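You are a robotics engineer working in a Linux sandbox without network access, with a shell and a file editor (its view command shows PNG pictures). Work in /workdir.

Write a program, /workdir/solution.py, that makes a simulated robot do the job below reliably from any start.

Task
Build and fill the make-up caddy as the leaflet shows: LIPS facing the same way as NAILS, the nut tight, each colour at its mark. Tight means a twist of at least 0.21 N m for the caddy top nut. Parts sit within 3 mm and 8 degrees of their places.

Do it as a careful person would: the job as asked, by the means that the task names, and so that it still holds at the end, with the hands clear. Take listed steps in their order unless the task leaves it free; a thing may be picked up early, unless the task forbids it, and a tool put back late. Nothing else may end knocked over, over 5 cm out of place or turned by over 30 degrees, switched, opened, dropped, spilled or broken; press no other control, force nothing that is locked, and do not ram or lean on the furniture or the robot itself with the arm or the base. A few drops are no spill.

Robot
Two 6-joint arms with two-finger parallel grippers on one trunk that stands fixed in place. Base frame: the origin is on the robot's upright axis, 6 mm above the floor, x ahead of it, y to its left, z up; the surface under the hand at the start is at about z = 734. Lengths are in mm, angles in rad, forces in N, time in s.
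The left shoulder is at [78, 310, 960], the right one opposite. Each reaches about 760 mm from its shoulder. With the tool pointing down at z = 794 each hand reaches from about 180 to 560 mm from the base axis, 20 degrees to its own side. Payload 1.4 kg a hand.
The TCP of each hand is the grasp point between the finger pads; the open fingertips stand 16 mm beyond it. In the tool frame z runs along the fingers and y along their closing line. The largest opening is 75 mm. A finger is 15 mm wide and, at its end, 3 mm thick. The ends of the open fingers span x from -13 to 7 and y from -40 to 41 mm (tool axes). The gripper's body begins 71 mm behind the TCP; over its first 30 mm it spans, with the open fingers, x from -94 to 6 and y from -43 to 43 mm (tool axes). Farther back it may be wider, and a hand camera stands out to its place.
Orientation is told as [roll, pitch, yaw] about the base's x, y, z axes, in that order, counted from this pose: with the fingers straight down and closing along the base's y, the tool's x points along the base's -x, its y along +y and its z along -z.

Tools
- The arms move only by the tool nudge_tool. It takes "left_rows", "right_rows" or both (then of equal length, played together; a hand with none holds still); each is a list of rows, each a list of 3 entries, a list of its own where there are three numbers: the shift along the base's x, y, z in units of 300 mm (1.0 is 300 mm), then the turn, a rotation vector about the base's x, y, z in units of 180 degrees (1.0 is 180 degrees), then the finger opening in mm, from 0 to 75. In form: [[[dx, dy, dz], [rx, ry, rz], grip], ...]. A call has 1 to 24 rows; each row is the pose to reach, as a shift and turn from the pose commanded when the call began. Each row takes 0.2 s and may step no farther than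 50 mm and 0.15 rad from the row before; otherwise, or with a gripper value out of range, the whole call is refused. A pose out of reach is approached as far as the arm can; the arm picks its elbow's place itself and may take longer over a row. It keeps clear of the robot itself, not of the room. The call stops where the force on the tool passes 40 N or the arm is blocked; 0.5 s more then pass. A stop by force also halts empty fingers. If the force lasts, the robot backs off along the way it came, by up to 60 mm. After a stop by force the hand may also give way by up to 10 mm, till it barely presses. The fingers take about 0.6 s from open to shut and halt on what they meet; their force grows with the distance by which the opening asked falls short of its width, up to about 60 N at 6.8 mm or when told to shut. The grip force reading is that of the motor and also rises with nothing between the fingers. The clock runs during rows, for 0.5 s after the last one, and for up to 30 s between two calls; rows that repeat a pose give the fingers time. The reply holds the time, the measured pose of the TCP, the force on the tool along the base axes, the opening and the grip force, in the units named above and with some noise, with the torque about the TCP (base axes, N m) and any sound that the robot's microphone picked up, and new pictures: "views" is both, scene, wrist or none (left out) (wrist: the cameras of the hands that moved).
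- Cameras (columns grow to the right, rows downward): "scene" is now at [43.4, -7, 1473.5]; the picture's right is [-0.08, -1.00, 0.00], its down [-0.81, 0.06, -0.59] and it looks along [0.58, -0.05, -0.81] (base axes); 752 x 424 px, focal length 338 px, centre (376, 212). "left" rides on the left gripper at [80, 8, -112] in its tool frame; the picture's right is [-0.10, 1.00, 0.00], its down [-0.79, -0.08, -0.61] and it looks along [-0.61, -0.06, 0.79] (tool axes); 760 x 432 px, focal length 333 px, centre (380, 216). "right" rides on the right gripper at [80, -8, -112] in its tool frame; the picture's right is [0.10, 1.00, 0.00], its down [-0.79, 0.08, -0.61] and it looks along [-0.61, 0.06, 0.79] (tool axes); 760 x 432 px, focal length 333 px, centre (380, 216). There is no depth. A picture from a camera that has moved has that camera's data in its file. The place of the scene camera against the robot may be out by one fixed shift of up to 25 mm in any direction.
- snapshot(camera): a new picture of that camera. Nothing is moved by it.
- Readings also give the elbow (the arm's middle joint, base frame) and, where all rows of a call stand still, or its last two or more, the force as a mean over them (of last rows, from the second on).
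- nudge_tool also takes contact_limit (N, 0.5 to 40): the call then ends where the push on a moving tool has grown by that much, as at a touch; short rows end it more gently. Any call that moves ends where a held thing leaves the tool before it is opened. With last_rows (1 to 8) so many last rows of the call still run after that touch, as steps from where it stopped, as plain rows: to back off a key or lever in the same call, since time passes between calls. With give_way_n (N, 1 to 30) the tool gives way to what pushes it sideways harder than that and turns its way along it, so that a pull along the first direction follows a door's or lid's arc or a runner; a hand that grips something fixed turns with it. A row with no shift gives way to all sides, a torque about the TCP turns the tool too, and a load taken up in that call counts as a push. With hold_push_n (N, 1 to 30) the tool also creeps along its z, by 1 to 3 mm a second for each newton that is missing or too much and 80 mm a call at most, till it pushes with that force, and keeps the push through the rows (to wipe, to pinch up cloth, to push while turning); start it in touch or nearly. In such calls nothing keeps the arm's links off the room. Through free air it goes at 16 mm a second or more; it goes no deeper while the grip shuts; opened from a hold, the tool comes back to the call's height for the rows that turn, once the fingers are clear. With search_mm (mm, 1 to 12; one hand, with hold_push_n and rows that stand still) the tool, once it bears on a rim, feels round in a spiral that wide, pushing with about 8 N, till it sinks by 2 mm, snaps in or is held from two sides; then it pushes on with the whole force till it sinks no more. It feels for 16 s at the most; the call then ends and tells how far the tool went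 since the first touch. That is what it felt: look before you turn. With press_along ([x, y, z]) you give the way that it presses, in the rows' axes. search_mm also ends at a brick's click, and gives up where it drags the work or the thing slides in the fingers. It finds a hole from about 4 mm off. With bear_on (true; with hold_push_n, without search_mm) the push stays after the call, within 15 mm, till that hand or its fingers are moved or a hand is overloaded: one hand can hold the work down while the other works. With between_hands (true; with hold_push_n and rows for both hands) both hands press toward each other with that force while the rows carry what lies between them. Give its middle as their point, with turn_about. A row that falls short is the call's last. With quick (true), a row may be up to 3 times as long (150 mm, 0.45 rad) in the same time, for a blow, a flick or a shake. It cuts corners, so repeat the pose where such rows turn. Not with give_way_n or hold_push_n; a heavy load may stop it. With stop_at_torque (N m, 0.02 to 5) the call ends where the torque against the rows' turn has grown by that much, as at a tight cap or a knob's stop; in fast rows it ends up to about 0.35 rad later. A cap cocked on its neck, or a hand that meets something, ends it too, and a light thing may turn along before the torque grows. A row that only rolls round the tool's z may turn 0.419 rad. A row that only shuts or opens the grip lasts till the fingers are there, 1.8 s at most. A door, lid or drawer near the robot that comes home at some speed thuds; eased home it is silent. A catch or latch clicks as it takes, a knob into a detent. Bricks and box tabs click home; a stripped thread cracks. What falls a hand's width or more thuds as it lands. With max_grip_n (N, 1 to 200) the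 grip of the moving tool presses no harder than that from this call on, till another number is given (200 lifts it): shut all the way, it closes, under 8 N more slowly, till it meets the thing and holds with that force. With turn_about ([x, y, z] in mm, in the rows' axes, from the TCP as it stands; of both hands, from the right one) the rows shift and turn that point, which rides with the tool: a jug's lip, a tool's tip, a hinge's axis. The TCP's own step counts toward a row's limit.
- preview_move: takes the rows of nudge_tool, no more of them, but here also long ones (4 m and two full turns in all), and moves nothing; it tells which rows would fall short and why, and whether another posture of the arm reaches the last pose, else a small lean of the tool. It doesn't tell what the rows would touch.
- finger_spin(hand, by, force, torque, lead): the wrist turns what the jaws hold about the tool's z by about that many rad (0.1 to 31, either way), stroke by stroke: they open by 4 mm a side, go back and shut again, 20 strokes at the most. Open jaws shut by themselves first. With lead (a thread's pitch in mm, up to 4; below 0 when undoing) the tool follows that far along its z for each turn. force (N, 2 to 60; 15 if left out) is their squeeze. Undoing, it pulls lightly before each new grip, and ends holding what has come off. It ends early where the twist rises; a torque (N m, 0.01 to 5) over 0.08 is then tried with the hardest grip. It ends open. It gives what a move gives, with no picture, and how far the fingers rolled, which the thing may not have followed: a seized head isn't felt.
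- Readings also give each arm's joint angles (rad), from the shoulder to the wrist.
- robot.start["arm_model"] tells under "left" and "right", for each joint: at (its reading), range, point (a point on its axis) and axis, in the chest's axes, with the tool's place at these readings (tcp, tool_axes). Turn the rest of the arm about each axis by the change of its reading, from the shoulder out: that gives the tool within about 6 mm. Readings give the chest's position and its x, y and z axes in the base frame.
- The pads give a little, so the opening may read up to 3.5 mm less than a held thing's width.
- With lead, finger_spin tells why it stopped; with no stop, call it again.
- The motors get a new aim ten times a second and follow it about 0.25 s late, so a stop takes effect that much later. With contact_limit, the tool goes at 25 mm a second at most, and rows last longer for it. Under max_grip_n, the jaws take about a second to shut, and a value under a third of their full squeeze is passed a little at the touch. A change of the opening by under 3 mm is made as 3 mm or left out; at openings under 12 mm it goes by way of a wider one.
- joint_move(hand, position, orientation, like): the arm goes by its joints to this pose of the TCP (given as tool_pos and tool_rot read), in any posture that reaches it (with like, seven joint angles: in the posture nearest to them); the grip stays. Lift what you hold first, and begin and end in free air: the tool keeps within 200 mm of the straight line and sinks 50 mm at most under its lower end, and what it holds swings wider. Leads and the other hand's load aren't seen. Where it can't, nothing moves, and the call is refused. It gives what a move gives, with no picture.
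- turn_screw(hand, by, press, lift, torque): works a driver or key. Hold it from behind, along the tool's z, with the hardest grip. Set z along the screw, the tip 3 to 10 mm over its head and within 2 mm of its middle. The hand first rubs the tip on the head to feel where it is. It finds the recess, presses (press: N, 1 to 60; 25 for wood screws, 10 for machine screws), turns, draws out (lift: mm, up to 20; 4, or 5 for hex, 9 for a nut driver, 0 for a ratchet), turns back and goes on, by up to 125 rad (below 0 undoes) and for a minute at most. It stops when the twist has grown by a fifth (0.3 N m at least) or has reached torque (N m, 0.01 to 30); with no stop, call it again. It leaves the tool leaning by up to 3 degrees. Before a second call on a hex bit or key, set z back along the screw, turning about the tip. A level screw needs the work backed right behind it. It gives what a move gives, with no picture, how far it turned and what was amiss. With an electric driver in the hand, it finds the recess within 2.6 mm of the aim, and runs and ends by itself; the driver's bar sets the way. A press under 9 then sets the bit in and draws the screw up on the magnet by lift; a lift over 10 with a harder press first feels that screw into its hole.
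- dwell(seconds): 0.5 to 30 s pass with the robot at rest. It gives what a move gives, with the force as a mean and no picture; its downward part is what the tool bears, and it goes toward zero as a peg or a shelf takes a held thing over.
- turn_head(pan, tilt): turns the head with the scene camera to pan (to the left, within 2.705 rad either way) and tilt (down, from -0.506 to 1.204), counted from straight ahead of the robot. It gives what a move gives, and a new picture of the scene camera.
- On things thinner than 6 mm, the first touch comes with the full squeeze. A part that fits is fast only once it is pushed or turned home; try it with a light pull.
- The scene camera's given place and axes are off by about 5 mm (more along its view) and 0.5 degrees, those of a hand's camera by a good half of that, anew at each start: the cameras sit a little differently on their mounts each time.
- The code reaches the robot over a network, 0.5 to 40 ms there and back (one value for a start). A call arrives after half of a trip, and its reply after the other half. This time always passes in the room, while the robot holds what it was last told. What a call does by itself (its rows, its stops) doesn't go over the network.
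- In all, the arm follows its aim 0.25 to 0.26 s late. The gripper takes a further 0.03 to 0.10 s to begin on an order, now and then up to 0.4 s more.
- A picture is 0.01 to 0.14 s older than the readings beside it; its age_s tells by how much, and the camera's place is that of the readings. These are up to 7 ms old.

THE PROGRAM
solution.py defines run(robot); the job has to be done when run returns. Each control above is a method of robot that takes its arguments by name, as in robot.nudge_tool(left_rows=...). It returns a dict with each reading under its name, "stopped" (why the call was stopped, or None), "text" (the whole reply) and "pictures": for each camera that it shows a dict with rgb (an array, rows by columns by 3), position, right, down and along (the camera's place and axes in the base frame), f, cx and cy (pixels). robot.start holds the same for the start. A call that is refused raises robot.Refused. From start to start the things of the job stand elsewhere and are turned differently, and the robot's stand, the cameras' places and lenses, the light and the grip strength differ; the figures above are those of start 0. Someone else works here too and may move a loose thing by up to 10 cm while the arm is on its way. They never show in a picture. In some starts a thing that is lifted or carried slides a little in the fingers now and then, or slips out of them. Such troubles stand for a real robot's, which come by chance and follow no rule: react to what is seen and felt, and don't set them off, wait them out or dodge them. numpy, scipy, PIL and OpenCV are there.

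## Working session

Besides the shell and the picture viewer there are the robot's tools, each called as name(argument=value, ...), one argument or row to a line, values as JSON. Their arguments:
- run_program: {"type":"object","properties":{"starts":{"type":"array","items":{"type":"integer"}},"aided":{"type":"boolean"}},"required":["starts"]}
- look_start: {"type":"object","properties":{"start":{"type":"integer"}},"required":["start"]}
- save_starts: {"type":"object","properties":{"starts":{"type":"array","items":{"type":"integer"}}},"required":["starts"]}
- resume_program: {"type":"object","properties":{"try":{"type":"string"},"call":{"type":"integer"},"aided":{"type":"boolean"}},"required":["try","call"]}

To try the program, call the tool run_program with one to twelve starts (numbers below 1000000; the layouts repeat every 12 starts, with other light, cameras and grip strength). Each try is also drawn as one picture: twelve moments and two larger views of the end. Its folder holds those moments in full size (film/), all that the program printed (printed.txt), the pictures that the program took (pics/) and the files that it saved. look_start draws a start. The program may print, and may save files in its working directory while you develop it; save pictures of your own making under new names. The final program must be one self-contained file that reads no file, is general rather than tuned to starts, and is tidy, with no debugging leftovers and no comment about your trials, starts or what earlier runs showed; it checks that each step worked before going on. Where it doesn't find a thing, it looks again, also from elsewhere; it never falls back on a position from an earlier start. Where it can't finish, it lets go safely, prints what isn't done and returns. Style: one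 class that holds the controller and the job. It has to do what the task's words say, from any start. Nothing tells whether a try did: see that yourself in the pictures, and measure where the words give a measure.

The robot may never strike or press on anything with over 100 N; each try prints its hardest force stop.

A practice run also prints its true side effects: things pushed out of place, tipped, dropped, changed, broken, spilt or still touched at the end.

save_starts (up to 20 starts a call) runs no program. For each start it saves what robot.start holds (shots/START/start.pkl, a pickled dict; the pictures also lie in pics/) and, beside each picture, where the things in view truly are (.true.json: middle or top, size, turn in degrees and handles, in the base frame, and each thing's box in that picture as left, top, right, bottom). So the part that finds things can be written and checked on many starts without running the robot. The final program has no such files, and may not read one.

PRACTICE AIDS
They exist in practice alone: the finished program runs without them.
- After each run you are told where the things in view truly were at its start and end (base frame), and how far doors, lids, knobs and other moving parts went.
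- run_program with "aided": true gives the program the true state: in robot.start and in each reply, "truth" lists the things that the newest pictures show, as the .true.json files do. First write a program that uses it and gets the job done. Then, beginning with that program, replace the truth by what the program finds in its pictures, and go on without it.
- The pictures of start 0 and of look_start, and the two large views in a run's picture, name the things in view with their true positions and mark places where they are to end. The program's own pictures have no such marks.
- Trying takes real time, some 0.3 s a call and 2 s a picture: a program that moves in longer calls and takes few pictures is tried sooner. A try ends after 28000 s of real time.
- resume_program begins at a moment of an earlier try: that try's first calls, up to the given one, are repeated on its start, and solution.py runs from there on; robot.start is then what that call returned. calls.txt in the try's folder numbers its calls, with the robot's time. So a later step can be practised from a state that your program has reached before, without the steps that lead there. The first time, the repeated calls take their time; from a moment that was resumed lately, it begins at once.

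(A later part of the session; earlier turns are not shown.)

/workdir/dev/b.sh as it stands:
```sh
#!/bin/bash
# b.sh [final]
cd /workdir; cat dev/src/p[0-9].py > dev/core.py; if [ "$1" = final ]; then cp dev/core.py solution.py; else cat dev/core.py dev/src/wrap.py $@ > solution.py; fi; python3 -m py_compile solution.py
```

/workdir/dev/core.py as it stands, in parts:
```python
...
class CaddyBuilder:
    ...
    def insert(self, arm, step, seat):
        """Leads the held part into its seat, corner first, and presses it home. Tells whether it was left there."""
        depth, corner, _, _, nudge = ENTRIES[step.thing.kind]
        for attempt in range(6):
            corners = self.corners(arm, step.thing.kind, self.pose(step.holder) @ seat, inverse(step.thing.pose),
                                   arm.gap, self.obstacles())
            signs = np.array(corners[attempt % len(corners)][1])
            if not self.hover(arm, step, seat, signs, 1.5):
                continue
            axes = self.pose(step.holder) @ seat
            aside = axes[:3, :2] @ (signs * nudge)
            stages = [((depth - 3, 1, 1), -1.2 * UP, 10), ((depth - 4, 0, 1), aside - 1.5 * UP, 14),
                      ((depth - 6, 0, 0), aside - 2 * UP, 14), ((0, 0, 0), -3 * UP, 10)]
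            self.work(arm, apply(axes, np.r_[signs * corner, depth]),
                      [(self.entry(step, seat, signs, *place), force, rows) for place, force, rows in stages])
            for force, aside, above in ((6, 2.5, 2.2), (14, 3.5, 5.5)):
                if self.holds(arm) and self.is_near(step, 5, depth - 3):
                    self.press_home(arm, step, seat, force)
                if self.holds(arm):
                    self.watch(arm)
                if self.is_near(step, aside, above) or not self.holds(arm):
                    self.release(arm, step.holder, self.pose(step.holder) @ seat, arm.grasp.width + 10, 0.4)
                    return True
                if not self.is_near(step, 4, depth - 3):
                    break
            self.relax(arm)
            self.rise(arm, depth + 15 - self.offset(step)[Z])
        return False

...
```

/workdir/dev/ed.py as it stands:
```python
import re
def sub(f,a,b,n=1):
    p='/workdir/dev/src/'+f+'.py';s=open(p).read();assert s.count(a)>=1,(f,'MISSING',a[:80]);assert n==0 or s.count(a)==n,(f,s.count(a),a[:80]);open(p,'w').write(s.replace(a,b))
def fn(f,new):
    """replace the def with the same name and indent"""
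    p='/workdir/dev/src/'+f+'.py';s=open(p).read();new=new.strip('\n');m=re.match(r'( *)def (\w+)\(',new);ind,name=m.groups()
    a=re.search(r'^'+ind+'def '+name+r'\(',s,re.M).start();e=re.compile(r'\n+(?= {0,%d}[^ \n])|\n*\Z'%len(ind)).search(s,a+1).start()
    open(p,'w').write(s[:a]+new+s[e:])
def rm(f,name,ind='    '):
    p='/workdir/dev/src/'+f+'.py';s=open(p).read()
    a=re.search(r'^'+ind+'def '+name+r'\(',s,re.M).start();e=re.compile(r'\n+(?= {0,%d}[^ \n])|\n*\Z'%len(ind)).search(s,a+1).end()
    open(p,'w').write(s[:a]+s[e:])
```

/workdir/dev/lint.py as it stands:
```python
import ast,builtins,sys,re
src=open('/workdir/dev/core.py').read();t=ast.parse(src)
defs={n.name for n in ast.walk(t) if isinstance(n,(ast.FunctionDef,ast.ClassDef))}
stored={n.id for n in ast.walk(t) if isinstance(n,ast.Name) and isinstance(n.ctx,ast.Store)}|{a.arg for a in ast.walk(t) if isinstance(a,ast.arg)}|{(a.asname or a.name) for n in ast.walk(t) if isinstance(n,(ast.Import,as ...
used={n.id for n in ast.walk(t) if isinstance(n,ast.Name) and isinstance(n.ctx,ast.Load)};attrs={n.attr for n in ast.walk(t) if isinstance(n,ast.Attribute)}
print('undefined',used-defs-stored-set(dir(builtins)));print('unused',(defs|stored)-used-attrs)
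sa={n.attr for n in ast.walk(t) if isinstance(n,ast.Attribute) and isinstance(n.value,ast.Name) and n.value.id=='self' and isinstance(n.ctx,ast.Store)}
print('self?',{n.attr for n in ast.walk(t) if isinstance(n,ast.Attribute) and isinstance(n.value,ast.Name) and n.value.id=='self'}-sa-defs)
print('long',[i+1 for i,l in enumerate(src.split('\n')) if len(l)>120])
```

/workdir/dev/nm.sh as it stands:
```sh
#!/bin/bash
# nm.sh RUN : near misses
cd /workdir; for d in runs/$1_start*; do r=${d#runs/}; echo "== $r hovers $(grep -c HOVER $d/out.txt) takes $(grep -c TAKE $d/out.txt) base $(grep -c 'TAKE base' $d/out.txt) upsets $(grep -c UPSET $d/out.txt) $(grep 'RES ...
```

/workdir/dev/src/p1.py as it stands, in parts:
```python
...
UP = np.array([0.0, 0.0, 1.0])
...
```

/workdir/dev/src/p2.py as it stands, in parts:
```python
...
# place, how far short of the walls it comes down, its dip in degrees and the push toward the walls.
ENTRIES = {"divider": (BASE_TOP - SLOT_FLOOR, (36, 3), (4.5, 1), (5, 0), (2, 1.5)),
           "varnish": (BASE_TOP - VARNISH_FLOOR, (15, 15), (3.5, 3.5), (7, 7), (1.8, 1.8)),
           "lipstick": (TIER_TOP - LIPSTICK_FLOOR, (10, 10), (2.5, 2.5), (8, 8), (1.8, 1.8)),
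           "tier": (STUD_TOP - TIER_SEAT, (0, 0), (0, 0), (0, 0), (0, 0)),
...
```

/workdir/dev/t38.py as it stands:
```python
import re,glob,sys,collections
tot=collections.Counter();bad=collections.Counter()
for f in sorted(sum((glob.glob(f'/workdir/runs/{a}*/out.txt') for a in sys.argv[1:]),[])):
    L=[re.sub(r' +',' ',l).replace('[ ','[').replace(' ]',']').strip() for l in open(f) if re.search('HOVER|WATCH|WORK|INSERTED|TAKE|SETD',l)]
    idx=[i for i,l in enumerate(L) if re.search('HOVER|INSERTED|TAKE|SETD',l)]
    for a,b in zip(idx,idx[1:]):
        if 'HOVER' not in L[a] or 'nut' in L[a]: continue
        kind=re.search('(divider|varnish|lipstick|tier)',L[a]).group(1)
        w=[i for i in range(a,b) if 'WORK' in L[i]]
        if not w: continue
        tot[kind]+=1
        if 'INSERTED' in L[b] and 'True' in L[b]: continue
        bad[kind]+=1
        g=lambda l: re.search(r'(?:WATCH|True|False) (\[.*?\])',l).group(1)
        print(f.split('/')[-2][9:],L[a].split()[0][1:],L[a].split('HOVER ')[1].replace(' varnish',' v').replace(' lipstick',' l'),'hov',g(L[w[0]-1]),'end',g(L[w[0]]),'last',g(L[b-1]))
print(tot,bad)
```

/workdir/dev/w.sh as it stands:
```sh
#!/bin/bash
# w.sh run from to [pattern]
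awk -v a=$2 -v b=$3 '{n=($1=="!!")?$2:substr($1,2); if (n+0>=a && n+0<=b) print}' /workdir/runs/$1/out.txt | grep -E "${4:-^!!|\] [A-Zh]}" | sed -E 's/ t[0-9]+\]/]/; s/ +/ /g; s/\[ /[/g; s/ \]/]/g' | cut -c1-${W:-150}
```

```bash
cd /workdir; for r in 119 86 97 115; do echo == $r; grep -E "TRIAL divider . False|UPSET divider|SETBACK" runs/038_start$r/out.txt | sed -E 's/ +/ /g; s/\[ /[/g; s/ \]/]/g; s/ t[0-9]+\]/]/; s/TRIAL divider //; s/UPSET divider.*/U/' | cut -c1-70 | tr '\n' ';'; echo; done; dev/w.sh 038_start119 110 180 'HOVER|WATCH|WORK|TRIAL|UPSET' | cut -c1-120
```

```text
== 119
[115] U;[145] U;[154] D False [1 -1] [3.6 0.7 8.2] [0.2 -0.6 0.2] [3.5 -0.8 -5.];[159] U;[171] E False [1 -1] [2.4 -3. 15.] [-0.2 0.4 0.6] [-2. -3.6 -3.1] [2.9;[176] U;[188] A False [1 1] [3.9 5.1 15.6] [1.1 -0.2 0.4] [3.4 5.7 1.5];[202] B False [1 1] [0.9 3.2 15.1] [0.9 0.6 0.3] [1.1 3.8 0.9];[216] C False [1 1] [6.5 5. 15.7] [1.1 -0.6 1.2] [6. 6. 2.];[230] D False [1 1] [3.2 0.9 8.9] [0. -0.5 0.3] [3.6 0.7 -4.5];[236] SETBACK divider it slipped out of the fingers ['_insert', 'hover;[285] B False [1 -1] [-1. -0.5 14.3] [-0.8 0.4 -0.2] [-0. 0.9 -1.1];[299] C False [1 -1] [13.6 -15.1 16.] [-3.5 -2.4 0.9] [14.8 14. 3.5];[314] D False [1 -1] [5.4 -7.4 14.8] [-1.9 -0.9 0.1] [6.7 7.1 1.2];[344] A False [1 1] [13.6 8.8 16.6] [0.7 -2.1 0.6] [12.8 8.5 3.3];[359] B False [1 1] [-2.6 0.3 14.2] [-0.5 0.7 -0.1] [-2.5 -0.3 -0.4];[420] A False [1 -1] [17.6 -16.9 18.4] [-3.6 -3. 0.9] [18.3 15.1 6.];
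== 86
[193] B False [1 1] [2.3 1.6 11.6] [0.6 -0.1 0.2] [2.1 2.5 -2.4];[208] C False [1 1] [1.9 0.7 9.6] [0.3 0.3 0.4] [2. 1.3 -4.2];[222] D False [1 1] [1.3 0.5 9.3] [0.3 0. 1.] [1.1 1.3 -4.2];[240] E False [1 1] [-0.2 0.8 9.9] [0.3 0.5 0.6] [-2.5 -0.2 -3.] [1.8 ;[253] A False [1 -1] [0.3 -6.7 11.1] [-1. 0.4 0.7] [0.4 5.5 -2.8];[266] B False [1 -1] [0.5 -3.7 10.7] [-0.5 0.1 0.5] [0.4 2.7 -3.4];[280] C False [1 -1] [1.5 -7.2 10.5] [-1. -0. 0.6] [1.8 6. -3.2];[293] D False [1 -1] [0.7 -4.9 10.] [-0.7 0.3 0.4] [0.7 4.4 -4.];[309] E False [1 -1] [-0.8 -5.9 9.6] [-0.8 0.4 0.7] [-0.9 -2.7 -3.8] [;[459] B False [1 -1] [12.3 -13.9 14.6] [-3.2 -1.7 0.7] [11.4 13. 2.1];[488] D False [1 -1] [7.5 -8.3 14.3] [-1.8 -1. 0.4] [7.2 7.7 1.8];[606] B False [1 -1] [12.7 -14.6 14.8] [-3.2 -1.9 0.8] [11.6 13.4 2.2];[652] E False [1 -1] [16.2 -13.9 15.1] [-3. -2.5 0.9] [-2.7 -3.4 0.4] ;
== 97
[151] C False [1 -1] [-2.6 1.8 12.7] [-0.3 1.6 -1.2] [-2.2 -1.3 -2.4];[183] E False [1 -1] [-9.9 0.8 22.4] [-1.2 4.1 -1.2] [-7.6 -0.4 4.4] [;[188] U;[230] U;[287] B False [1 -1] [-3.8 1.5 12.6] [-0.5 1.6 -0.7] [-3. -1.2 -2.5];[313] D False [1 -1] [-4.9 1.9 12.4] [-0.3 2. -1.2] [-3.6 -1.7 -2.9];
== 115
[131] A False [1 -1] [15.2 -8.1 16.6] [-1.5 -3.2 -0.5] [16.7 10.7 4.5];[147] B False [1 -1] [-3.2 -0.9 14.6] [0.2 0. -0.2] [-1.7 2.4 0.];[209] A False [1 1] [18.2 11.6 16.5] [2. -3.7 0.6] [18.1 10.7 3.8];[226] B False [1 1] [16.8 9. 16.4] [1.5 -3.5 -0.] [17. 7.6 4.];[286] A False [1 -1] [16. -10.4 16.3] [-1.2 -3.1 -0.6] [15.9 11.2 3.3];
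[110] WATCH [-1.7 0.8 1.3] [-0.1 0.1 -0.4] inhand [-1.1 -0.3 -0.8 0.7 -0.9 0.4] 5.1
[110] TRIAL divider A True [1 -1] [-1.7 0.8 1.3] [-0.1 0.1 -0.4] [-1.6 -0.5 -12.3]
[112] HOVER divider [1 -1]
[115] UPSET divider right
[115] WATCH [1.7 1.2 121.5] [1.4 -3. 29.6] inhand [-4.2 -0.3 -1.5 0.7 1.9 0.5] 5.1
[118] WATCH [-1.5 0.4 53.8] [-0.3 5.3 0.3] inhand [-4.1 -0.3 -1.3 0.7 1.6 0.5] 5.1
[120] WATCH [-4.4 0.7 22.9] [-0. 5.6 0.5] inhand [-4. -0.3 -1.2 0.7 1.2 0.4] 5.1
[122] WORK True [-1.3 -0.3 2.] [0.1 0.2 -0.] F [2.5, -1.4, 3.4]
[123] WATCH [-2.3 0.4 2.5] [-0. 0.2 -0.2] inhand [-4. -0.3 -1.2 0.7 1.2 0.4] 5.1
[123] TRIAL divider B True [1 -1] [-2.3 0.4 2.5] [-0. 0.2 -0.2] [-1.3 0.3 -11.3]
[125] HOVER divider [1 -1]
[128] WATCH [3.2 -1.4 120.7] [1. -0.8 29.6] inhand [-3.9 -0.2 -1.4 0.8 1.9 0.3] 5.1
[131] WATCH [-1. -0.9 55.5] [-0.4 7.4 0.3] inhand [-3.9 -0.2 -1.4 0.8 1.7 0.5] 5.1
[134] WATCH [-4.4 0.4 22.8] [0. 7.6 0.5] inhand [-3.9 -0.2 -1.3 0.8 1.3 0.3] 5.1
[136] WORK True [-2. 0.6 2.6] [-0.2 0.3 -0.5] F [0.3, 0.0, 6.1]
[137] WATCH [-2.1 0.4 2.7] [-0.2 0.2 -0.4] inhand [-3.9 -0.2 -1.3 0.8 1.3 0.3] 5.1
[137] TRIAL divider C True [1 -1] [-2.1 0.4 2.7] [-0.2 0.2 -0.4] [-2.1 -0.3 -10.8]
[139] HOVER divider [1 -1]
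[142] WATCH [1.6 -1.2 120.5] [0.7 -0.8 29.7] inhand [-3.8 -0.2 -1.5 0.7 1.7 0.3] 5.1
[145] UPSET divider right
[145] WATCH [-1.1 -0.1 53.2] [-0.3 5.1 0.1] inhand [-3.7 -0.2 -1.5 0.8 1.5 0.4] 5.1
[148] WATCH [-16.1 1.2 20.8] [0. 16.1 0.3] inhand [-2.2 -0.2 -0.3 0.9 -9.6 0.1] 5.1
[150] WATCH [-5.8 0.1 22.4] [-0.2 5.8 -0.1] inhand [-2.2 -0.2 -0.8 0.8 -10.3 0.1] 5.1
[151] WATCH [-6.1 0.1 22.7] [-0.2 6.2 -0.1] inhand [-2.1 -0.2 -1.1 0.8 -10.8 0.1] 5.1
[153] WORK True [3.5 0.7 7.9] [0.2 -0.6 0.1] F [-0.2, 0.3, 6.9]
[154] WATCH [3.6 0.7 8.2] [0.2 -0.6 0.2] inhand [-2.1 -0.2 -1.1 0.8 -10.8 0.1] 5.1
[154] TRIAL divider D False [1 -1] [3.6 0.7 8.2] [0.2 -0.6 0.2] [3.5 -0.8 -5.]
[156] HOVER divider [1 -1]
[159] UPSET divider right
[159] WATCH [11.1 8.7 118.8] [2.7 -7.6 29.4] inhand [2.1 -0.1 -1.8 0.6 -3.5 0.2] 5.1
[162] WATCH [0.9 2.1 44.7] [0.6 4.3 0.4] inhand [2. -0.1 -1.8 0.9 -3.8 0.1] 5.1
[166] WATCH [-5.3 1.4 20.9] [-0.1 5.3 0.1] inhand [1.9 -0.1 -1.8 0.9 -4.2 0.2] 5.1
[167] WORK True [-1.9 3.7 13.] [0.4 4.7 -0.1] F [-0.5, -0.2, 0.5]
[168] WORK True [3. -2.7 12.6] [-0.7 4.3 -0.2] F [-1.3, -1.1, 2.9]
[169] WORK True [3.2 -3.8 14.6] [-0.5 0.3 0.1] F [-2.3, 1.4, 5.7]
[170] WORK True [2.8 -2.3 14.2] [-0.1 0.1 0.6] F [-2.6, 3.0, 9.6]
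[171] WATCH [2.4 -3. 15.] [-0.2 0.4 0.6] inhand [2. -0.1 -1.5 0.9 -4.4 0.2] 5.1
[171] TRIAL divider E False [1 -1] [2.4 -3. 15.] [-0.2 0.4 0.6] [-2. -3.6 -3.1] [2.9 2.8 -3.2] [3.2 3.7 1.2] [2.8 1.9 0.
[173] HOVER divider [1 1]
[176] UPSET divider right
[176] WATCH [1.2 2.3 119.9] [0.6 -0.5 29.4] inhand [2.8 -0.1 -2.1 0.7 -4.5 0.4] 5.1
[179] WATCH [-0.4 -0.2 53.7] [-0.7 5. -0.1] inhand [2.7 -0.2 -2. 0.8 -4.6 0.5] 5.1
```

```bash
cd /workdir; python3 - <<'E'
import sys; sys.path.insert(0,'/workdir/dev')
from ed import *
sub('p2','(4.5, 1), (5, 0), (2, 1.5))','(4.5, 1), (7, 0), (1.8, 1.3))')
sub('p2','(3.5, 3.5), (7, 7), (1.8, 1.8))','(3.5, 3.5), (10, 10), (1.6, 1.6))')
sub('p2','(2.5, 2.5), (8, 8), (1.8, 1.8))','(2.5, 2.5), (9, 9), (1.6, 1.6))')
sub('p7','''[((depth - 3, 1, 1), -1.2 * UP, 10), ((depth - 4, 0, 1), aside - 1.5 * UP, 14),
                      ((depth - 6, 0, 0), aside - 2 * UP, 14),''','''[((depth - 3, 1, 1), -2 * UP, 10), ((depth - 4, 0, 1), aside - 2.5 * UP, 14),
                      ((depth - 6, 0, 0), aside - 2.5 * UP, 14),''')
E
dev/b.sh; python3 dev/lint.py; ls -la runs/037_start111 runs/035_start60 | head -30; df -h /workdir | tail -1
```

```text
undefined {'trouble'}
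unused {'_', '__init__'}
self? set()
long []
runs/035_start60:
total 1948
drwxr-xr-x   2 agent agent    4096 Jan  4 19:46 .
drwxr-xr-x 180 agent agent    4096 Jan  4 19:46 ..
-rw-r--r--   1 agent agent   19905 Jan  1  1970 calls.txt
-rw-r--r--   1 agent agent 1643809 Jan  1  1970 film.png
-rw-r--r--   1 agent agent  176195 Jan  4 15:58 out.txt
-rw-r--r--   1 agent agent     239 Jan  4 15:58 printed.txt
-rw-r--r--   1 agent agent  135031 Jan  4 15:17 solution.py

runs/037_start111:
total 1972
drwxr-xr-x   2 agent agent    4096 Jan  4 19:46 .
drwxr-xr-x 180 agent agent    4096 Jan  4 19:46 ..
-rw-r--r--   1 agent agent   17548 Jan  1  1970 calls.txt
-rw-r--r--   1 agent agent 1698606 Jan  1  1970 film.png
-rw-r--r--   1 agent agent  147598 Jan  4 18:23 out.txt
-rw-r--r--   1 agent agent      31 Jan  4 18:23 printed.txt
-rw-r--r--   1 agent agent  133321 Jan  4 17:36 solution.py
/dev/vda        252G  2.6G   79G   4% /
```

run_program(
  starts=[123,124,125,126,127,128,129,130,131,132,133,134],
  aided=true,
)

```text
start 123: the program ran to its end; ended at 1466 s after 700 calls; force stops 0; side effects: none; picture: runs/039_start123/film.png
truly, at the start (base frame, mm): caddy base middle [494.0, -63.0, 809.0], turned -97.0 degrees; caddy divider middle [480.0, 280.0, 795.0], turned -93.0 degrees; caddy divider middle [515.0, 278.0, 795.0], turned -93.0 degrees; caddy divider middle [550.0, 276.0, 795.0], turned -93.0 degrees; caddy divider middle [585.0, 275.0, 795.0], turned -93.0 degrees; teal nail varnish middle [555.0, -355.0, 790.0], turned -82.0 degrees; yellow nail varnish middle [555.0, -255.0, 790.0], turned -102.0 degrees; blue nail varnish middle [605.0, -405.0, 790.0], turned -75.0 degrees; green nail varnish middle [605.0, -305.0, 790.0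], turned -95.0 degrees; caddy top tier middle [683.0, 308.0, 774.0], turned -43.0 degrees; beige square lipstick middle [480.0, -329.0, 790.0], turned -90.0 degrees; pink square lipstick middle [420.0, -394.0, 790.0], turned -90.0 degrees; orange square lipstick middle [480.0, -264.0, 790.0], turned -90.0 degrees; red square lipstick middle [420.0, -329.0, 790.0], turned -90.0 degrees; purple square lipstick middle [480.0, -394.0, 790.0], turned -90.0 degrees; brown square lipstick middle [420.0, -264.0, 790.0], turned -90.0 degrees
truly, at the end (base frame, mm): caddy base middle [325.0, 24.0, 809.0], turned -158.0 degrees; caddy divider middle [278.0, 6.0, 798.0], turned -158.0 degrees; caddy divider middle [371.0, 44.0, 799.0], turned 22.0 degrees; caddy divider middle [343.0, -22.0, 798.0], turned -68.0 degrees; caddy divider middle [306.0, 71.0, 798.0], turned 112.0 degrees; teal nail varnish middle [363.0, 114.0, 793.0], turned 22.0 degrees; yellow nail varnish middle [235.0, 60.0, 793.0], turned -67.0 degrees; blue nail varnish middle [415.0, -11.0, 793.0], turned -66.0 degrees; green nail varnish middle [286.0, -65.0, 793.0], turned 22.0 degrees; caddy top tier middle [325.0, 24.0, 850.0], turned -158.0 degrees; beige square lipstick middle [351.0, 66.0, 883.0], turned -67.0 degrees; pink square lipstick middle [314.0, 50.0, 883.0], turned 23.0 degrees; orange square lipstick middle [277.0, 36.0, 883.0], turned -67.0 degrees; red square lipstick middle [373.0, 12.0, 883.0], turned -68.0 degrees; purple square lipstick middle [336.0, -3.0, 883.0], turned 23.0 degrees; brown square lipstick middle [299.0, -18.0, 883.0], turned -157.0 degrees
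The caddy is built and filled.

start 124: the program ran to its end; ended at 1652 s after 785 calls; force stops 0; side effects: none; picture: runs/039_start124/film.png
truly, at the start (base frame, mm): caddy base middle [505.0, -37.0, 797.0], turned -107.0 degrees; caddy divider middle [406.0, 276.0, 783.0], turned -83.0 degrees; caddy divider middle [441.0, 280.0, 783.0], turned -83.0 degrees; caddy divider middle [476.0, 284.0, 783.0], turned -83.0 degrees; caddy divider middle [511.0, 288.0, 783.0], turned -83.0 degrees; teal nail varnish middle [632.0, -347.0, 778.0], turned -77.0 degrees; yellow nail varnish middle [623.0, -247.0, 778.0], turned -97.0 degrees; blue nail varnish middle [686.0, -392.0, 778.0], turned -70.0 degrees; green nail varnish middle [677.0, -293.0, 778.0], turned -90.0 degrees; caddy top tier middle [622.0, 367.0, 762.0], turned 28.0 degrees; beige square lipstick middle [555.0, -329.0, 778.0], turned -85.0 degrees; pink square lipstick middle [501.0, -399.0, 778.0], turned -85.0 degrees; orange square lipstick middle [549.0, -264.0, 778.0], turned -85.0 degrees; red square lipstick middle [495.0, -334.0, 778.0], turned -85.0 degrees; purple square lipstick middle [561.0, -394.0, 778.0], turned -85.0 degrees; brown square lipstick middle [489.0, -270.0, 778.0], turned -85.0 degrees
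truly, at the end (base frame, mm): caddy base middle [309.0, -13.0, 797.0], turned -78.0 degrees; caddy divider middle [320.0, -62.0, 786.0], turned -78.0 degrees; caddy divider middle [299.0, 36.0, 786.0], turned 102.0 degrees; caddy divider middle [358.0, -2.0, 786.0], turned 12.0 degrees; caddy divider middle [260.0, -23.0, 786.0], turned -168.0 degrees; teal nail varnish middle [228.0, 41.0, 781.0], turned 14.0 degrees; yellow nail varnish middle [258.0, -96.0, 781.0], turned 12.0 degrees; blue nail varnish middle [361.0, 70.0, 781.0], turned -78.0 degrees; green nail varnish middle [390.0, -67.0, 781.0], turned -77.0 degrees; caddy top tier middle [309.0, -13.0, 838.0], turned -78.0 degrees; beige square lipstick middle [272.0, 20.0, 871.0], turned 12.0 degrees; pink square lipstick middle [281.0, -19.0, 871.0], turned 11.0 degrees; orange square lipstick middle [289.0, -59.0, 871.0], turned -78.0 degrees; red square lipstick middle [329.0, 32.0, 871.0], turned 13.0 degrees; purple square lipstick middle [337.0, -7.0, 871.0], turned -78.0 degrees; brown square lipstick middle [345.0, -46.0, 871.0], turned -79.0 degrees
The caddy is built and filled.

start 125: the program ran to its end; ended at 1375 s after 671 calls; force stops 0; side effects: none; picture: runs/039_start125/film.png
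truly, at the start (base frame, mm): caddy base middle [476.0, 43.0, 795.0], turned 135.0 degrees; caddy divider middle [434.0, 359.0, 782.0], turned -88.0 degrees; caddy divider middle [469.0, 360.0, 782.0], turned -88.0 degrees; caddy divider middle [504.0, 362.0, 782.0], turned -88.0 degrees; caddy divider middle [539.0, 363.0, 782.0], turned -88.0 degrees; teal nail varnish middle [608.0, -267.0, 776.0], turned -79.0 degrees; yellow nail varnish middle [603.0, -167.0, 776.0], turned -99.0 degrees; blue nail varnish middle [660.0, -315.0, 776.0], turned -72.0 degrees; green nail varnish middle [655.0, -215.0, 776.0], turned -92.0 degrees; caddy top tier middle [628.0, 403.0, 760.0], turned 57.0 degrees; beige square lipstick middle [532.0, -246.0, 776.0], turned -87.0 degrees; pink square lipstick middle [475.0, -314.0, 776.0], turned -87.0 degrees; orange square lipstick middle [528.0, -181.0, 776.0], turned -87.0 degrees; red square lipstick middle [472.0, -249.0, 776.0], turned -87.0 degrees; purple square lipstick middle [535.0, -311.0, 776.0], turned -87.0 degrees; brown square lipstick middle [469.0, -184.0, 776.0], turned -87.0 degrees
truly, at the end (base frame, mm): caddy base middle [338.0, 36.0, 795.0], turned 43.0 degrees; caddy divider middle [375.0, 70.0, 785.0], turned 43.0 degrees; caddy divider middle [302.0, 1.0, 785.0], turned -137.0 degrees; caddy divider middle [304.0, 73.0, 785.0], turned 133.0 degrees; caddy divider middle [373.0, -1.0, 785.0], turned -47.0 degrees; teal nail varnish middle [335.0, -62.0, 779.0], turned 43.0 degrees; yellow nail varnish middle [436.0, 35.0, 779.0], turned -137.0 degrees; blue nail varnish middle [241.0, 37.0, 779.0], turned 45.0 degrees; green nail varnish middle [342.0, 133.0, 779.0], turned -47.0 degrees;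 caddy top tier middle [338.0, 36.0, 836.0], turned 43.0 degrees; beige square lipstick middle [330.0, -12.0, 869.0], turned -46.0 degrees; pink square lipstick middle [357.0, 15.0, 869.0], turned 133.0 degrees; orange square lipstick middle [387.0, 43.0, 869.0], turned -136.0 degrees; red square lipstick middle [289.0, 30.0, 869.0], turned -46.0 degrees; purple square lipstick middle [318.0, 58.0, 869.0], turned 133.0 degrees; brown square lipstick middle [348.0, 85.0, 869.0], turned -136.0 degrees
The caddy is built and filled.

start 126: the program ran to its end; ended at 1445 s after 698 calls; force stops 0; side effects: none; picture: runs/039_start126/film.png
truly, at the start (base frame, mm): caddy base middle [544.0, -52.0, 805.0], turned -106.0 degrees; caddy divider middle [465.0, 296.0, 792.0], turned -93.0 degrees; caddy divider middle [500.0, 295.0, 792.0], turned -93.0 degrees; caddy divider middle [535.0, 293.0, 792.0], turned -93.0 degrees; caddy divider middle [570.0, 291.0, 792.0], turned -93.0 degrees; teal nail varnish middle [572.0, -352.0, 786.0], turned -78.0 degrees; yellow nail varnish middle [565.0, -253.0, 786.0], turned -98.0 degrees; blue nail varnish middle [625.0, -399.0, 786.0], turned -71.0 degrees; green nail varnish middle [618.0, -299.0, 786.0], turned -91.0 degrees; caddy top tier middle [684.0, 343.0, 770.0], turned -120.0 degrees; beige square lipstick middle [495.0, -333.0, 786.0], turned -86.0 degrees; pink square lipstick middle [440.0, -401.0, 786.0], turned -86.0 degrees; orange square lipstick middle [491.0, -268.0, 786.0], turned -86.0 degrees; red square lipstick middle [436.0, -337.0, 786.0], turned -86.0 degrees; purple square lipstick middle [500.0, -397.0, 786.0], turned -86.0 degrees; brown square lipstick middle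 [431.0, -272.0, 786.0], turned -86.0 degrees
truly, at the end (base frame, mm): caddy base middle [332.0, 31.0, 805.0], turned -62.0 degrees; caddy divider middle [356.0, -14.0, 794.0], turned -62.0 degrees; caddy divider middle [309.0, 75.0, 795.0], turned 118.0 degrees; caddy divider middle [377.0, 54.0, 795.0], turned 28.0 degrees; caddy divider middle [288.0, 8.0, 795.0], turned -152.0 degrees; teal nail varnish middle [240.0, 62.0, 789.0], turned 28.0 degrees; yellow nail varnish middle [305.0, -62.0, 789.0], turned 28.0 degrees; blue nail varnish middle [360.0, 124.0, 789.0], turned 28.0 degrees; green nail varnish middle [425.0, 0.0, 789.0], turned -62.0 degrees; caddy top tier middle [333.0, 30.0, 846.0], turned -62.0 degrees; beige square lipstick middle [288.0, 52.0, 879.0], turned 28.0 degrees; pink square lipstick middle [307.0, 17.0, 879.0], turned -62.0 degrees; orange square lipstick middle [325.0, -19.0, 879.0], turned -152.0 degrees; red square lipstick middle [339.0, 79.0, 879.0], turned 28.0 degrees; purple square lipstick middle [358.0, 44.0, 879.0], turned 27.0 degrees; brown square lipstick middle [377.0, 8.0, 879.0], turned -153.0 degrees
The caddy is built and filled.

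start 127: the program ran to its end; ended at 1369 s after 662 calls; force stops 0; side effects: none; picture: runs/039_start127/film.png
truly, at the start (base frame, mm): caddy base middle [539.0, -39.0, 795.0], turned 28.0 degrees; caddy divider middle [387.0, 303.0, 781.0], turned -83.0 degrees; caddy divider middle [422.0, 307.0, 781.0], turned -83.0 degrees; caddy divider middle [457.0, 311.0, 781.0], turned -83.0 degrees; caddy divider middle [491.0, 316.0, 781.0], turned -83.0 degrees; teal nail varnish middle [598.0, -332.0, 776.0], turned -74.0 degrees; yellow nail varnish middle [584.0, -233.0, 776.0], turned -94.0 degrees; blue nail varnish middle [654.0, -375.0, 776.0], turned -67.0 degrees; green nail varnish middle [640.0, -276.0, 776.0], turned -87.0 degrees; caddy top tier middle [582.0, 344.0, 760.0], turned -146.0 degrees; beige square lipstick middle [520.0, -318.0, 776.0], turned -82.0 degrees; pink square lipstick middle [469.0, -390.0, 776.0], turned -82.0 degrees; orange square lipstick middle [511.0, -253.0, 776.0], turned -82.0 degrees; red square lipstick middle [461.0, -326.0, 776.0], turned -82.0 degrees; purple square lipstick middle [529.0, -382.0, 776.0], turned -82.0 degrees; brown square lipstick middle [452.0, -261.0, 776.0], turned -82.0 degrees
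truly, at the end (base frame, mm): caddy base middle [332.0, 4.0, 795.0], turned 27.0 degrees; caddy divider middle [376.0, 27.0, 784.0], turned 27.0 degrees; caddy divider middle [288.0, -19.0, 784.0], turned -153.0 degrees; caddy divider middle [309.0, 48.0, 784.0], turned 117.0 degrees; caddy divider middle [355.0, -40.0, 784.0], turned -63.0 degrees; teal nail varnish middle [301.0, -89.0, 779.0], turned 27.0 degrees; yellow nail varnish middle [425.0, -25.0, 779.0], turned -62.0 degrees; blue nail varnish middle [239.0, 31.0, 779.0], turned 28.0 degrees; green nail varnish middle [363.0, 96.0, 779.0], turned -63.0 degrees; caddy top tier middle [332.0, 4.0, 836.0], turned 27.0 degrees; beige square lipstick middle [309.0, -40.0, 869.0], turned -62.0 degrees; pink square lipstick middle [345.0, -21.0, 869.0], turned 117.0 degrees; orange square lipstick middle [381.0, -4.0, 869.0], turned -62.0 degrees; red square lipstick middle [283.0, 11.0, 869.0], turned 26.0 degrees; purple square lipstick middle [319.0, 30.0, 869.0], turned 117.0 degrees; brown square lipstick middle [355.0, 48.0, 869.0], turned 27.0 degrees
The caddy is built and filled.

start 128: the program ran to its end; ended at 1634 s after 752 calls; force stops 0; side effects: none; picture: runs/039_start128/film.png
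truly, at the start (base frame, mm): caddy base middle [484.0, -96.0, 806.0], turned 124.0 degrees; caddy divider middle [442.0, 240.0, 793.0], turned -88.0 degrees; caddy divider middle [477.0, 241.0, 793.0], turned -88.0 degrees; caddy divider middle [512.0, 243.0, 793.0], turned -88.0 degrees; caddy divider middle [547.0, 244.0, 793.0], turned -88.0 degrees; teal nail varnish middle [605.0, -402.0, 787.0], turned -83.0 degrees; yellow nail varnish middle [607.0, -302.0, 787.0], turned -103.0 degrees; blue nail varnish middle [654.0, -453.0, 787.0], turned -76.0 degrees; green nail varnish middle [656.0, -353.0, 787.0], turned -96.0 degrees; caddy top tier middle [692.0, 198.0, 771.0], turned -179.0 degrees; beige square lipstick middle [531.0, -376.0, 787.0], turned -91.0 degrees; pink square lipstick middle [469.0, -439.0, 787.0], turned -91.0 degrees; orange square lipstick middle [532.0, -311.0, 787.0], turned -91.0 degrees; red square lipstick middle [471.0, -374.0, 787.0], turned -91.0 degrees; purple square lipstick middle [529.0, -441.0, 787.0], turned -91.0 degrees; brown square lipstick middle [472.0, -309.0, 787.0], turned -91.0 degrees
truly, at the end (base frame, mm): caddy base middle [295.0, 18.0, 806.0], turned 111.0 degrees; caddy divider middle [277.0, 65.0, 796.0], turned 111.0 degrees; caddy divider middle [313.0, -29.0, 796.0], turned -69.0 degrees; caddy divider middle [248.0, 0.0, 796.0], turned -159.0 degrees; caddy divider middle [342.0, 37.0, 796.0], turned 21.0 degrees; teal nail varnish middle [383.0, -23.0, 790.0], turned 21.0 degrees; yellow nail varnish middle [334.0, 108.0, 790.0], turned -69.0 degrees; blue nail varnish middle [255.0, -71.0, 790.0], turned 21.0 degrees; green nail varnish middle [206.0, 59.0, 790.0], turned 21.0 degrees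; caddy top tier middle [294.0, 18.0, 847.0], turned 111.0 degrees; beige square lipstick middle [336.0, -9.0, 880.0], turned 23.0 degrees; pink square lipstick middle [322.0, 28.0, 880.0], turned 21.0 degrees; orange square lipstick middle [307.0, 66.0, 880.0], turned 21.0 degrees; red square lipstick middle [282.0, -29.0, 880.0], turned 22.0 degrees; purple square lipstick middle [267.0, 8.0, 880.0], turned 20.0 degrees; brown square lipstick middle [253.0, 45.0, 880.0], turned 111.0 degrees
The caddy is built and filled.

start 129: the program ran to its end; ended at 1589 s after 759 calls; force stops 0; side effects: none; picture: runs/039_start129/film.png
truly, at the start (base frame, mm): caddy base middle [494.0, -59.0, 798.0], turned 109.0 degrees; caddy divider middle [343.0, 286.0, 784.0], turned -69.0 degrees; caddy divider middle [376.0, 299.0, 784.0], turned -69.0 degrees; caddy divider middle [409.0, 311.0, 784.0], turned -69.0 degrees; caddy divider middle [441.0, 324.0, 784.0], turned -69.0 degrees; teal nail varnish middle [643.0, -309.0, 778.0], turned -70.0 degrees; yellow nail varnish middle [623.0, -211.0, 778.0], turned -90.0 degrees; blue nail varnish middle [702.0, -347.0, 778.0], turned -63.0 degrees; green nail varnish middle [682.0, -249.0, 778.0], turned -83.0 degrees; caddy top tier middle [574.0, 205.0, 762.0], turned 14.0 degrees; beige square lipstick middle [565.0, -300.0, 778.0], turned -78.0 degrees; pink square lipstick middle [519.0, -375.0, 778.0], turned -78.0 degrees; orange square lipstick middle [551.0, -236.0, 778.0], turned -78.0 degrees; red square lipstick middle [506.0, -312.0, 778.0], turned -78.0 degrees; purple square lipstick middle [578.0, -363.0, 778.0], turned -78.0 degrees; brown square lipstick middle [493.0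, -248.0, 778.0], turned -78.0 degrees
truly, at the end (base frame, mm): caddy base middle [314.0, -13.0, 798.0], turned 32.0 degrees; caddy divider middle [357.0, 14.0, 787.0], turned 32.0 degrees; caddy divider middle [272.0, -40.0, 787.0], turned -148.0 degrees; caddy divider middle [288.0, 30.0, 787.0], turned 122.0 degrees; caddy divider middle [341.0, -55.0, 787.0], turned -58.0 degrees; teal nail varnish middle [291.0, -108.0, 781.0], turned 33.0 degrees; yellow nail varnish middle [410.0, -34.0, 781.0], turned -57.0 degrees; blue nail varnish middle [220.0, 7.0, 781.0], turned 32.0 degrees; green nail varnish middle [337.0, 82.0, 781.0], turned -57.0 degrees; caddy top tier middle [315.0, -13.0, 838.0], turned 32.0 degrees; beige square lipstick middle [297.0, -59.0, 871.0], turned -57.0 degrees; pink square lipstick middle [330.0, -37.0, 871.0], turned 123.0 degrees; orange square lipstick middle [364.0, -15.0, 871.0], turned -57.0 degrees; red square lipstick middle [265.0, -9.0, 871.0], turned -59.0 degrees; purple square lipstick middle [299.0, 12.0, 871.0], turned 32.0 degrees; brown square lipstick middle [334.0, 33.0, 871.0], turned 33.0 degrees
The caddy is built and filled.

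start 130: the program ran to its end; ended at 1508 s after 738 calls; force stops 0; side effects: none; picture: runs/039_start130/film.png
truly, at the start (base frame, mm): caddy base middle [521.0, -185.0, 801.0], turned -1.0 degrees; caddy divider middle [441.0, 237.0, 788.0], turned -96.0 degrees; caddy divider middle [476.0, 234.0, 788.0], turned -96.0 degrees; caddy divider middle [510.0, 230.0, 788.0], turned -96.0 degrees; caddy divider middle [545.0, 227.0, 788.0], turned -96.0 degrees; teal nail varnish middle [542.0, -456.0, 782.0], turned -87.0 degrees; yellow nail varnish middle [551.0, -357.0, 782.0], turned -107.0 degrees; blue nail varnish middle [588.0, -510.0, 782.0], turned -80.0 degrees; green nail varnish middle [596.0, -411.0, 782.0], turned -100.0 degrees; caddy top tier middle [688.0, 189.0, 765.0], turned -178.0 degrees; beige square lipstick middle [469.0, -425.0, 782.0], turned -95.0 degrees; pink square lipstick middle [404.0, -484.0, 782.0], turned -95.0 degrees; orange square lipstick middle [475.0, -360.0, 782.0], turned -95.0 degrees; red square lipstick middle [410.0, -420.0, 782.0], turned -95.0 degrees; purple square lipstick middle [464.0, -490.0, 782.0], turned -95.0 degrees; brown square lipstick middle [415.0, -355.0, 782.0], turned -95.0 degrees
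truly, at the end (base frame, mm): caddy base middle [322.0, -36.0, 801.0], turned 119.0 degrees; caddy divider middle [298.0, 8.0, 791.0], turned 119.0 degrees; caddy divider middle [346.0, -79.0, 791.0], turned -62.0 degrees; caddy divider middle [278.0, -60.0, 791.0], turned -152.0 degrees; caddy divider middle [365.0, -12.0, 791.0], turned 29.0 degrees; teal nail varnish middle [415.0, -65.0, 785.0], turned 29.0 degrees; yellow nail varnish middle [348.0, 58.0, 785.0], turned 28.0 degrees; blue nail varnish middle [296.0, -130.0, 785.0], turned 29.0 degrees; green nail varnish middle [228.0, -7.0, 785.0], turned 28.0 degrees; caddy top tier middle [321.0, -36.0, 842.0], turned 118.0 degrees; beige square lipstick middle [366.0, -57.0, 875.0], turned 119.0 degrees; pink square lipstick middle [347.0, -21.0, 875.0], turned -62.0 degrees; orange square lipstick middle [328.0, 13.0, 875.0], turned 28.0 degrees; red square lipstick middle [315.0, -84.0, 875.0], turned 29.0 degrees; purple square lipstick middle [296.0, -50.0, 875.0], turned -62.0 degrees; brown square lipstick middle [277.0, -15.0, 875.0], turned -61.0 degrees
The caddy is built and filled.

start 131: the program ran to its end; ended at 1537 s after 740 calls; force stops 0; side effects: none; picture: runs/039_start131/film.png
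truly, at the start (base frame, mm): caddy base middle [508.0, 42.0, 798.0], turned -162.0 degrees; caddy divider middle [403.0, 356.0, 784.0], turned -85.0 degrees; caddy divider middle [438.0, 359.0, 784.0], turned -85.0 degrees; caddy divider middle [473.0, 361.0, 784.0], turned -85.0 degrees; caddy divider middle [508.0, 364.0, 784.0], turned -85.0 degrees; teal nail varnish middle [548.0, -287.0, 779.0], turned -79.0 degrees; yellow nail varnish middle [543.0, -187.0, 779.0], turned -99.0 degrees; blue nail varnish middle [600.0, -334.0, 779.0], turned -72.0 degrees; green nail varnish middle [595.0, -234.0, 779.0], turned -92.0 degrees; caddy top tier middle [603.0, 420.0, 763.0], turned 146.0 degrees; beige square lipstick middle [472.0, -265.0, 779.0], turned -87.0 degrees; pink square lipstick middle [415.0, -333.0, 779.0], turned -87.0 degrees; orange square lipstick middle [468.0, -201.0, 779.0], turned -87.0 degrees; red square lipstick middle [412.0, -268.0, 779.0], turned -87.0 degrees; purple square lipstick middle [475.0, -330.0, 779.0], turned -87.0 degrees; brown square lipstick middle [408.0, -204.0, 779.0], turned -87.0 degrees
truly, at the end (base frame, mm): caddy base middle [344.0, 14.0, 798.0], turned 40.0 degrees; caddy divider middle [383.0, 46.0, 787.0], turned 40.0 degrees; caddy divider middle [306.0, -18.0, 787.0], turned -141.0 degrees; caddy divider middle [313.0, 53.0, 787.0], turned 129.0 degrees; caddy divider middle [376.0, -25.0, 787.0], turned -51.0 degrees; teal nail varnish middle [334.0, -84.0, 782.0], turned -50.0 degrees; yellow nail varnish middle [442.0, 6.0, 782.0], turned -142.0 degrees; blue nail varnish middle [248.0, 22.0, 782.0], turned 40.0 degrees; green nail varnish middle [355.0, 111.0, 782.0], turned 42.0 degrees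; caddy top tier middle [344.0, 15.0, 839.0], turned 39.0 degrees; beige square lipstick middle [332.0, -33.0, 872.0], turned -51.0 degrees; pink square lipstick middle [363.0, -8.0, 872.0], turned 129.0 degrees; orange square lipstick middle [394.0, 17.0, 872.0], turned -140.0 degrees; red square lipstick middle [295.0, 11.0, 872.0], turned -141.0 degrees; purple square lipstick middle [327.0, 37.0, 872.0], turned 130.0 degrees; brown square lipstick middle [357.0, 62.0, 872.0], turned -51.0 degrees
The caddy is built and filled.

start 132: the program ran to its end; ended at 1507 s after 721 calls; force stops 0; side effects: none; picture: runs/039_start132/film.png
truly, at the start (base frame, mm): caddy base middle [544.0, -30.0, 797.0], turned -16.0 degrees; caddy divider middle [478.0, 287.0, 783.0], turned -93.0 degrees; caddy divider middle [513.0, 286.0, 783.0], turned -93.0 degrees; caddy divider middle [548.0, 284.0, 783.0], turned -93.0 degrees; caddy divider middle [583.0, 283.0, 783.0], turned -93.0 degrees; teal nail varnish middle [584.0, -369.0, 778.0], turned -83.0 degrees; yellow nail varnish middle [586.0, -269.0, 778.0], turned -103.0 degrees; blue nail varnish middle [633.0, -420.0, 778.0], turned -76.0 degrees; green nail varnish middle [635.0, -320.0, 778.0], turned -96.0 degrees; caddy top tier middle [720.0, 246.0, 762.0], turned 9.0 degrees; beige square lipstick middle [510.0, -342.0, 778.0], turned -91.0 degrees; pink square lipstick middle [448.0, -406.0, 778.0], turned -91.0 degrees; orange square lipstick middle [511.0, -277.0, 778.0], turned -91.0 degrees; red square lipstick middle [450.0, -341.0, 778.0], turned -91.0 degrees; purple square lipstick middle [508.0, -407.0, 778.0], turned -91.0 degrees; brown square lipstick middle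 [451.0, -276.0, 778.0], turned -91.0 degrees
truly, at the end (base frame, mm): caddy base middle [330.0, 23.0, 797.0], turned -61.0 degrees; caddy divider middle [354.0, -21.0, 786.0], turned -61.0 degrees; caddy divider middle [305.0, 67.0, 786.0], turned 119.0 degrees; caddy divider middle [373.0, 48.0, 786.0], turned 29.0 degrees; caddy divider middle [286.0, -1.0, 786.0], turned -151.0 degrees; teal nail varnish middle [236.0, 51.0, 781.0], turned 119.0 degrees; yellow nail varnish middle [305.0, -71.0, 781.0], turned -61.0 degrees; blue nail varnish middle [354.0, 117.0, 781.0], turned 29.0 degrees; green nail varnish middle [423.0, -5.0, 781.0], turned -60.0 degrees; caddy top tier middle [330.0, 23.0, 838.0], turned -60.0 degrees; beige square lipstick middle [285.0, 44.0, 871.0], turned 120.0 degrees; pink square lipstick middle [305.0, 9.0, 871.0], turned 31.0 degrees; orange square lipstick middle [325.0, -27.0, 870.0], turned -149.0 degrees; red square lipstick middle [334.0, 72.0, 871.0], turned 31.0 degrees; purple square lipstick middle [355.0, 37.0, 871.0], turned -59.0 degrees; brown square lipstick middle [375.0, 3.0, 870.0], turned -60.0 degrees
The caddy is built and filled.

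start 133: the program ran to its end; ended at 1609 s after 784 calls; force stops 0; side effects: none; picture: runs/039_start133/film.png
truly, at the start (base frame, mm): caddy base middle [490.0, -249.0, 792.0], turned -79.0 degrees; caddy divider middle [450.0, 95.0, 779.0], turned -101.0 degrees; caddy divider middle [484.0, 88.0, 779.0], turned -101.0 degrees; caddy divider middle [519.0, 81.0, 779.0], turned -101.0 degrees; caddy divider middle [553.0, 75.0, 779.0], turned -101.0 degrees; teal nail varnish middle [446.0, -558.0, 773.0], turned -100.0 degrees; yellow nail varnish middle [478.0, -463.0, 773.0], turned -120.0 degrees; blue nail varnish middle [478.0, -621.0, 773.0], turned -93.0 degrees; green nail varnish middle [510.0, -527.0, 773.0], turned -113.0 degrees; caddy top tier middle [667.0, 134.0, 757.0], turned 110.0 degrees; beige square lipstick middle [383.0, -511.0, 773.0], turned -108.0 degrees; pink square lipstick middle [306.0, -553.0, 773.0], turned -108.0 degrees; orange square lipstick middle [404.0, -449.0, 773.0], turned -108.0 degrees; red square lipstick middle [326.0, -492.0, 773.0], turned -108.0 degrees; purple square lipstick middle [363.0, -572.0, 773.0], turned -108.0 degrees; brown square lipstick middle [347.0, -430.0, 773.0], turned -108.0 degrees
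truly, at the end (base frame, mm): caddy base middle [336.0, -193.0, 792.0], turned -35.0 degrees; caddy divider middle [377.0, -221.0, 782.0], turned -35.0 degrees; caddy divider middle [294.0, -164.0, 782.0], turned 145.0 degrees; caddy divider middle [364.0, -151.0, 782.0], turned 55.0 degrees; caddy divider middle [307.0, -234.0, 782.0], turned -125.0 degrees; teal nail varnish middle [240.0, -208.0, 776.0], turned 54.0 degrees; yellow nail varnish middle [355.0, -289.0, 776.0], turned -125.0 degrees; blue nail varnish middle [317.0, -97.0, 776.0], turned 56.0 degrees; green nail varnish middle [431.0, -177.0, 776.0], turned 145.0 degrees; caddy top tier middle [336.0, -192.0, 833.0], turned -35.0 degrees; beige square lipstick middle [286.0, -193.0, 866.0], turned -123.0 degrees; pink square lipstick middle [319.0, -216.0, 866.0], turned -35.0 degrees; orange square lipstick middle [352.0, -239.0, 866.0], turned -35.0 degrees; red square lipstick middle [319.0, -145.0, 866.0], turned -35.0 degrees; purple square lipstick middle [353.0, -168.0, 866.0], turned 55.0 degrees; brown square lipstick middle [386.0, -192.0, 866.0], turned -35.0 degrees
The caddy is built and filled.

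start 134: the program ran to its end; ended at 1411 s after 683 calls; force stops 0; side effects: none; picture: runs/039_start134/film.png
truly, at the start (base frame, mm): caddy base middle [492.0, 21.0, 807.0], turned -158.0 degrees; caddy divider middle [388.0, 367.0, 793.0], turned -84.0 degrees; caddy divider middle [423.0, 370.0, 793.0], turned -84.0 degrees; caddy divider middle [458.0, 374.0, 793.0], turned -84.0 degrees; caddy divider middle [493.0, 378.0, 793.0], turned -84.0 degrees; teal nail varnish middle [634.0, -260.0, 788.0], turned -76.0 degrees; yellow nail varnish middle [624.0, -161.0, 788.0], turned -96.0 degrees; blue nail varnish middle [688.0, -305.0, 788.0], turned -69.0 degrees; green nail varnish middle [678.0, -205.0, 788.0], turned -89.0 degrees; caddy top tier middle [580.0, 343.0, 772.0], turned -99.0 degrees; beige square lipstick middle [557.0, -242.0, 788.0], turned -84.0 degrees; pink square lipstick middle [503.0, -313.0, 788.0], turned -84.0 degrees; orange square lipstick middle [550.0, -178.0, 788.0], turned -84.0 degrees; red square lipstick middle [497.0, -248.0, 788.0], turned -84.0 degrees; purple square lipstick middle [563.0, -307.0, 788.0], turned -84.0 degrees; brown square lipstick middle [490.0, -184.0, 788.0], turned -84.0 degrees
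truly, at the end (base frame, mm): caddy base middle [331.0, 25.0, 807.0], turned -158.0 degrees; caddy divider middle [285.0, 6.0, 796.0], turned -158.0 degrees; caddy divider middle [377.0, 44.0, 796.0], turned 22.0 degrees; caddy divider middle [350.0, -21.0, 796.0], turned -68.0 degrees; caddy divider middle [313.0, 71.0, 796.0], turned 112.0 degrees; teal nail varnish middle [371.0, 114.0, 791.0], turned -65.0 degrees; yellow nail varnish middle [241.0, 62.0, 791.0], turned 22.0 degrees; blue nail varnish middle [422.0, -12.0, 791.0], turned 23.0 degrees; green nail varnish middle [292.0, -64.0, 791.0], turned 21.0 degrees; caddy top tier middle [331.0, 25.0, 848.0], turned -157.0 degrees; beige square lipstick middle [357.0, 67.0, 881.0], turned -67.0 degrees; pink square lipstick middle [320.0, 52.0, 881.0], turned 114.0 degrees; orange square lipstick middle [283.0, 36.0, 881.0], turned -67.0 degrees; red square lipstick middle [380.0, 14.0, 881.0], turned -67.0 degrees; purple square lipstick middle [343.0, -2.0, 881.0], turned 23.0 degrees; brown square lipstick middle [305.0, -16.0, 881.0], turned -67.0 degrees
The caddy is built and filled.
```

```bash
cd /workdir; cp -r dev/src dev/src_039; N=8 dev/nm.sh 039; python3 dev/t38.py 039
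```

```text
== 039_start123 hovers 16 takes 18 base 2 upsets 3 twist 0.45
== 039_start124 hovers 21 takes 18 base 2 upsets 3 twist 0.49
== 039_start125 hovers 16 takes 18 base 2 upsets 0 twist 0.4
== 039_start126 hovers 18 takes 18 base 2 upsets 2 twist 0.41
== 039_start127 hovers 16 takes 18 base 1 upsets 0 twist 0.45
[333] TOOK False 51.1 [-0.1 1.1 0.7 1. 1.6 0.5]
== 039_start128 hovers 16 takes 21 base 5 upsets 3 twist 0.43
== 039_start129 hovers 17 takes 20 base 4 upsets 2 twist 0.46
== 039_start130 hovers 18 takes 19 base 3 upsets 0 twist 0.39
== 039_start131 hovers 18 takes 19 base 3 upsets 6 twist 0.41
== 039_start132 hovers 17 takes 20 base 2 upsets 0 twist 0.41
[234] TOOK False 24.0 [0. 1.1 0.5 1.4 1.3 -1.6]
[541] TOOK False 40.2 [0.1 0.4 1.8 0.9 1.3 -1.7]
== 039_start133 hovers 19 takes 21 base 5 upsets 1 twist 0.39
== 039_start134 hovers 16 takes 17 base 1 upsets 4 twist 0.45
124 111 divider [1 1] hov [-4.2 -2. 20.7] end [15.1 6.5 14.4] last [15. 8.7 15.1]
124 230 divider [1 -1] hov [-4.2 1.8 23.4] end [7.8 -0.2 12.4] last [9.1 0.3 12.8]
124 310 blue v [1 -1] hov [-3.8 3.1 22.4] end [10.2 -10.2 11.8] last [11.8 -11.9 12.1]
124 324 blue v [1 1] hov [-3.6 -3.8 23.8] end [2.4 1.7 -0.6] last [-6.5 0.4 -0.2]
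124 660 red l [1 1] hov [-2.2 -0.8 20.] end [13.5 10.7 11.7] last [12.7 11.1 12.8]
126 360 tier [0 0] hov [0.8 0. 34.8] end [2. -1.5 11.8] last [1.4 -1.4 12.3]
126 380 tier [0 0] hov [0.8 0.3 34.5] end [2. -2.1 11.6] last [1.6 -1.5 12.2]
129 185 divider [1 -1] hov [-3.8 1.7 22.1] end [0.1 2.7 23.6] last [-0.8 2.9 24.5]
130 232 divider [1 -1] hov [-4. 0.6 24.7] end [13.5 -12.1 14.2] last [16. -11.9 15.2]
130 247 divider [1 1] hov [-3.6 -0.1 22.8] end [1. 1.7 13.3] last [1.4 2. 14.3]
131 602 red l [-1 -1] hov [1.5 2.7 20.3] end [0.2 -0.1 -0.5] last [-4.6 -0.6 0.8]
131 617 red l [-1 -1] hov [2.3 1.8 19.8] end [0.8 -1.5 -0.2] last [-5.5 -0.4 1.]
132 185 divider [1 -1] hov [-4. 0.9 22.6] end [13.3 -12.2 15.] last [14.4 -12.1 15.5]
133 122 divider [1 -1] hov [-4.2 1.3 23.2] end [4.6 -6.4 12.9] last [4.7 -6.7 13.5]
133 137 divider [1 1] hov [-3.4 -1.3 23.1] end [5.7 2.8 14.1] last [5.6 2.6 14.5]
133 220 divider [1 -1] hov [-4.1 0.7 23.2] end [-0.5 1.9 12.1] last [-1.2 1.2 13.2]
Counter({'lipstick': 75, 'divider': 57, 'varnish': 50, 'tier': 14}) Counter({'divider': 9, 'lipstick': 3, 'varnish': 2, 'tier': 2})
```

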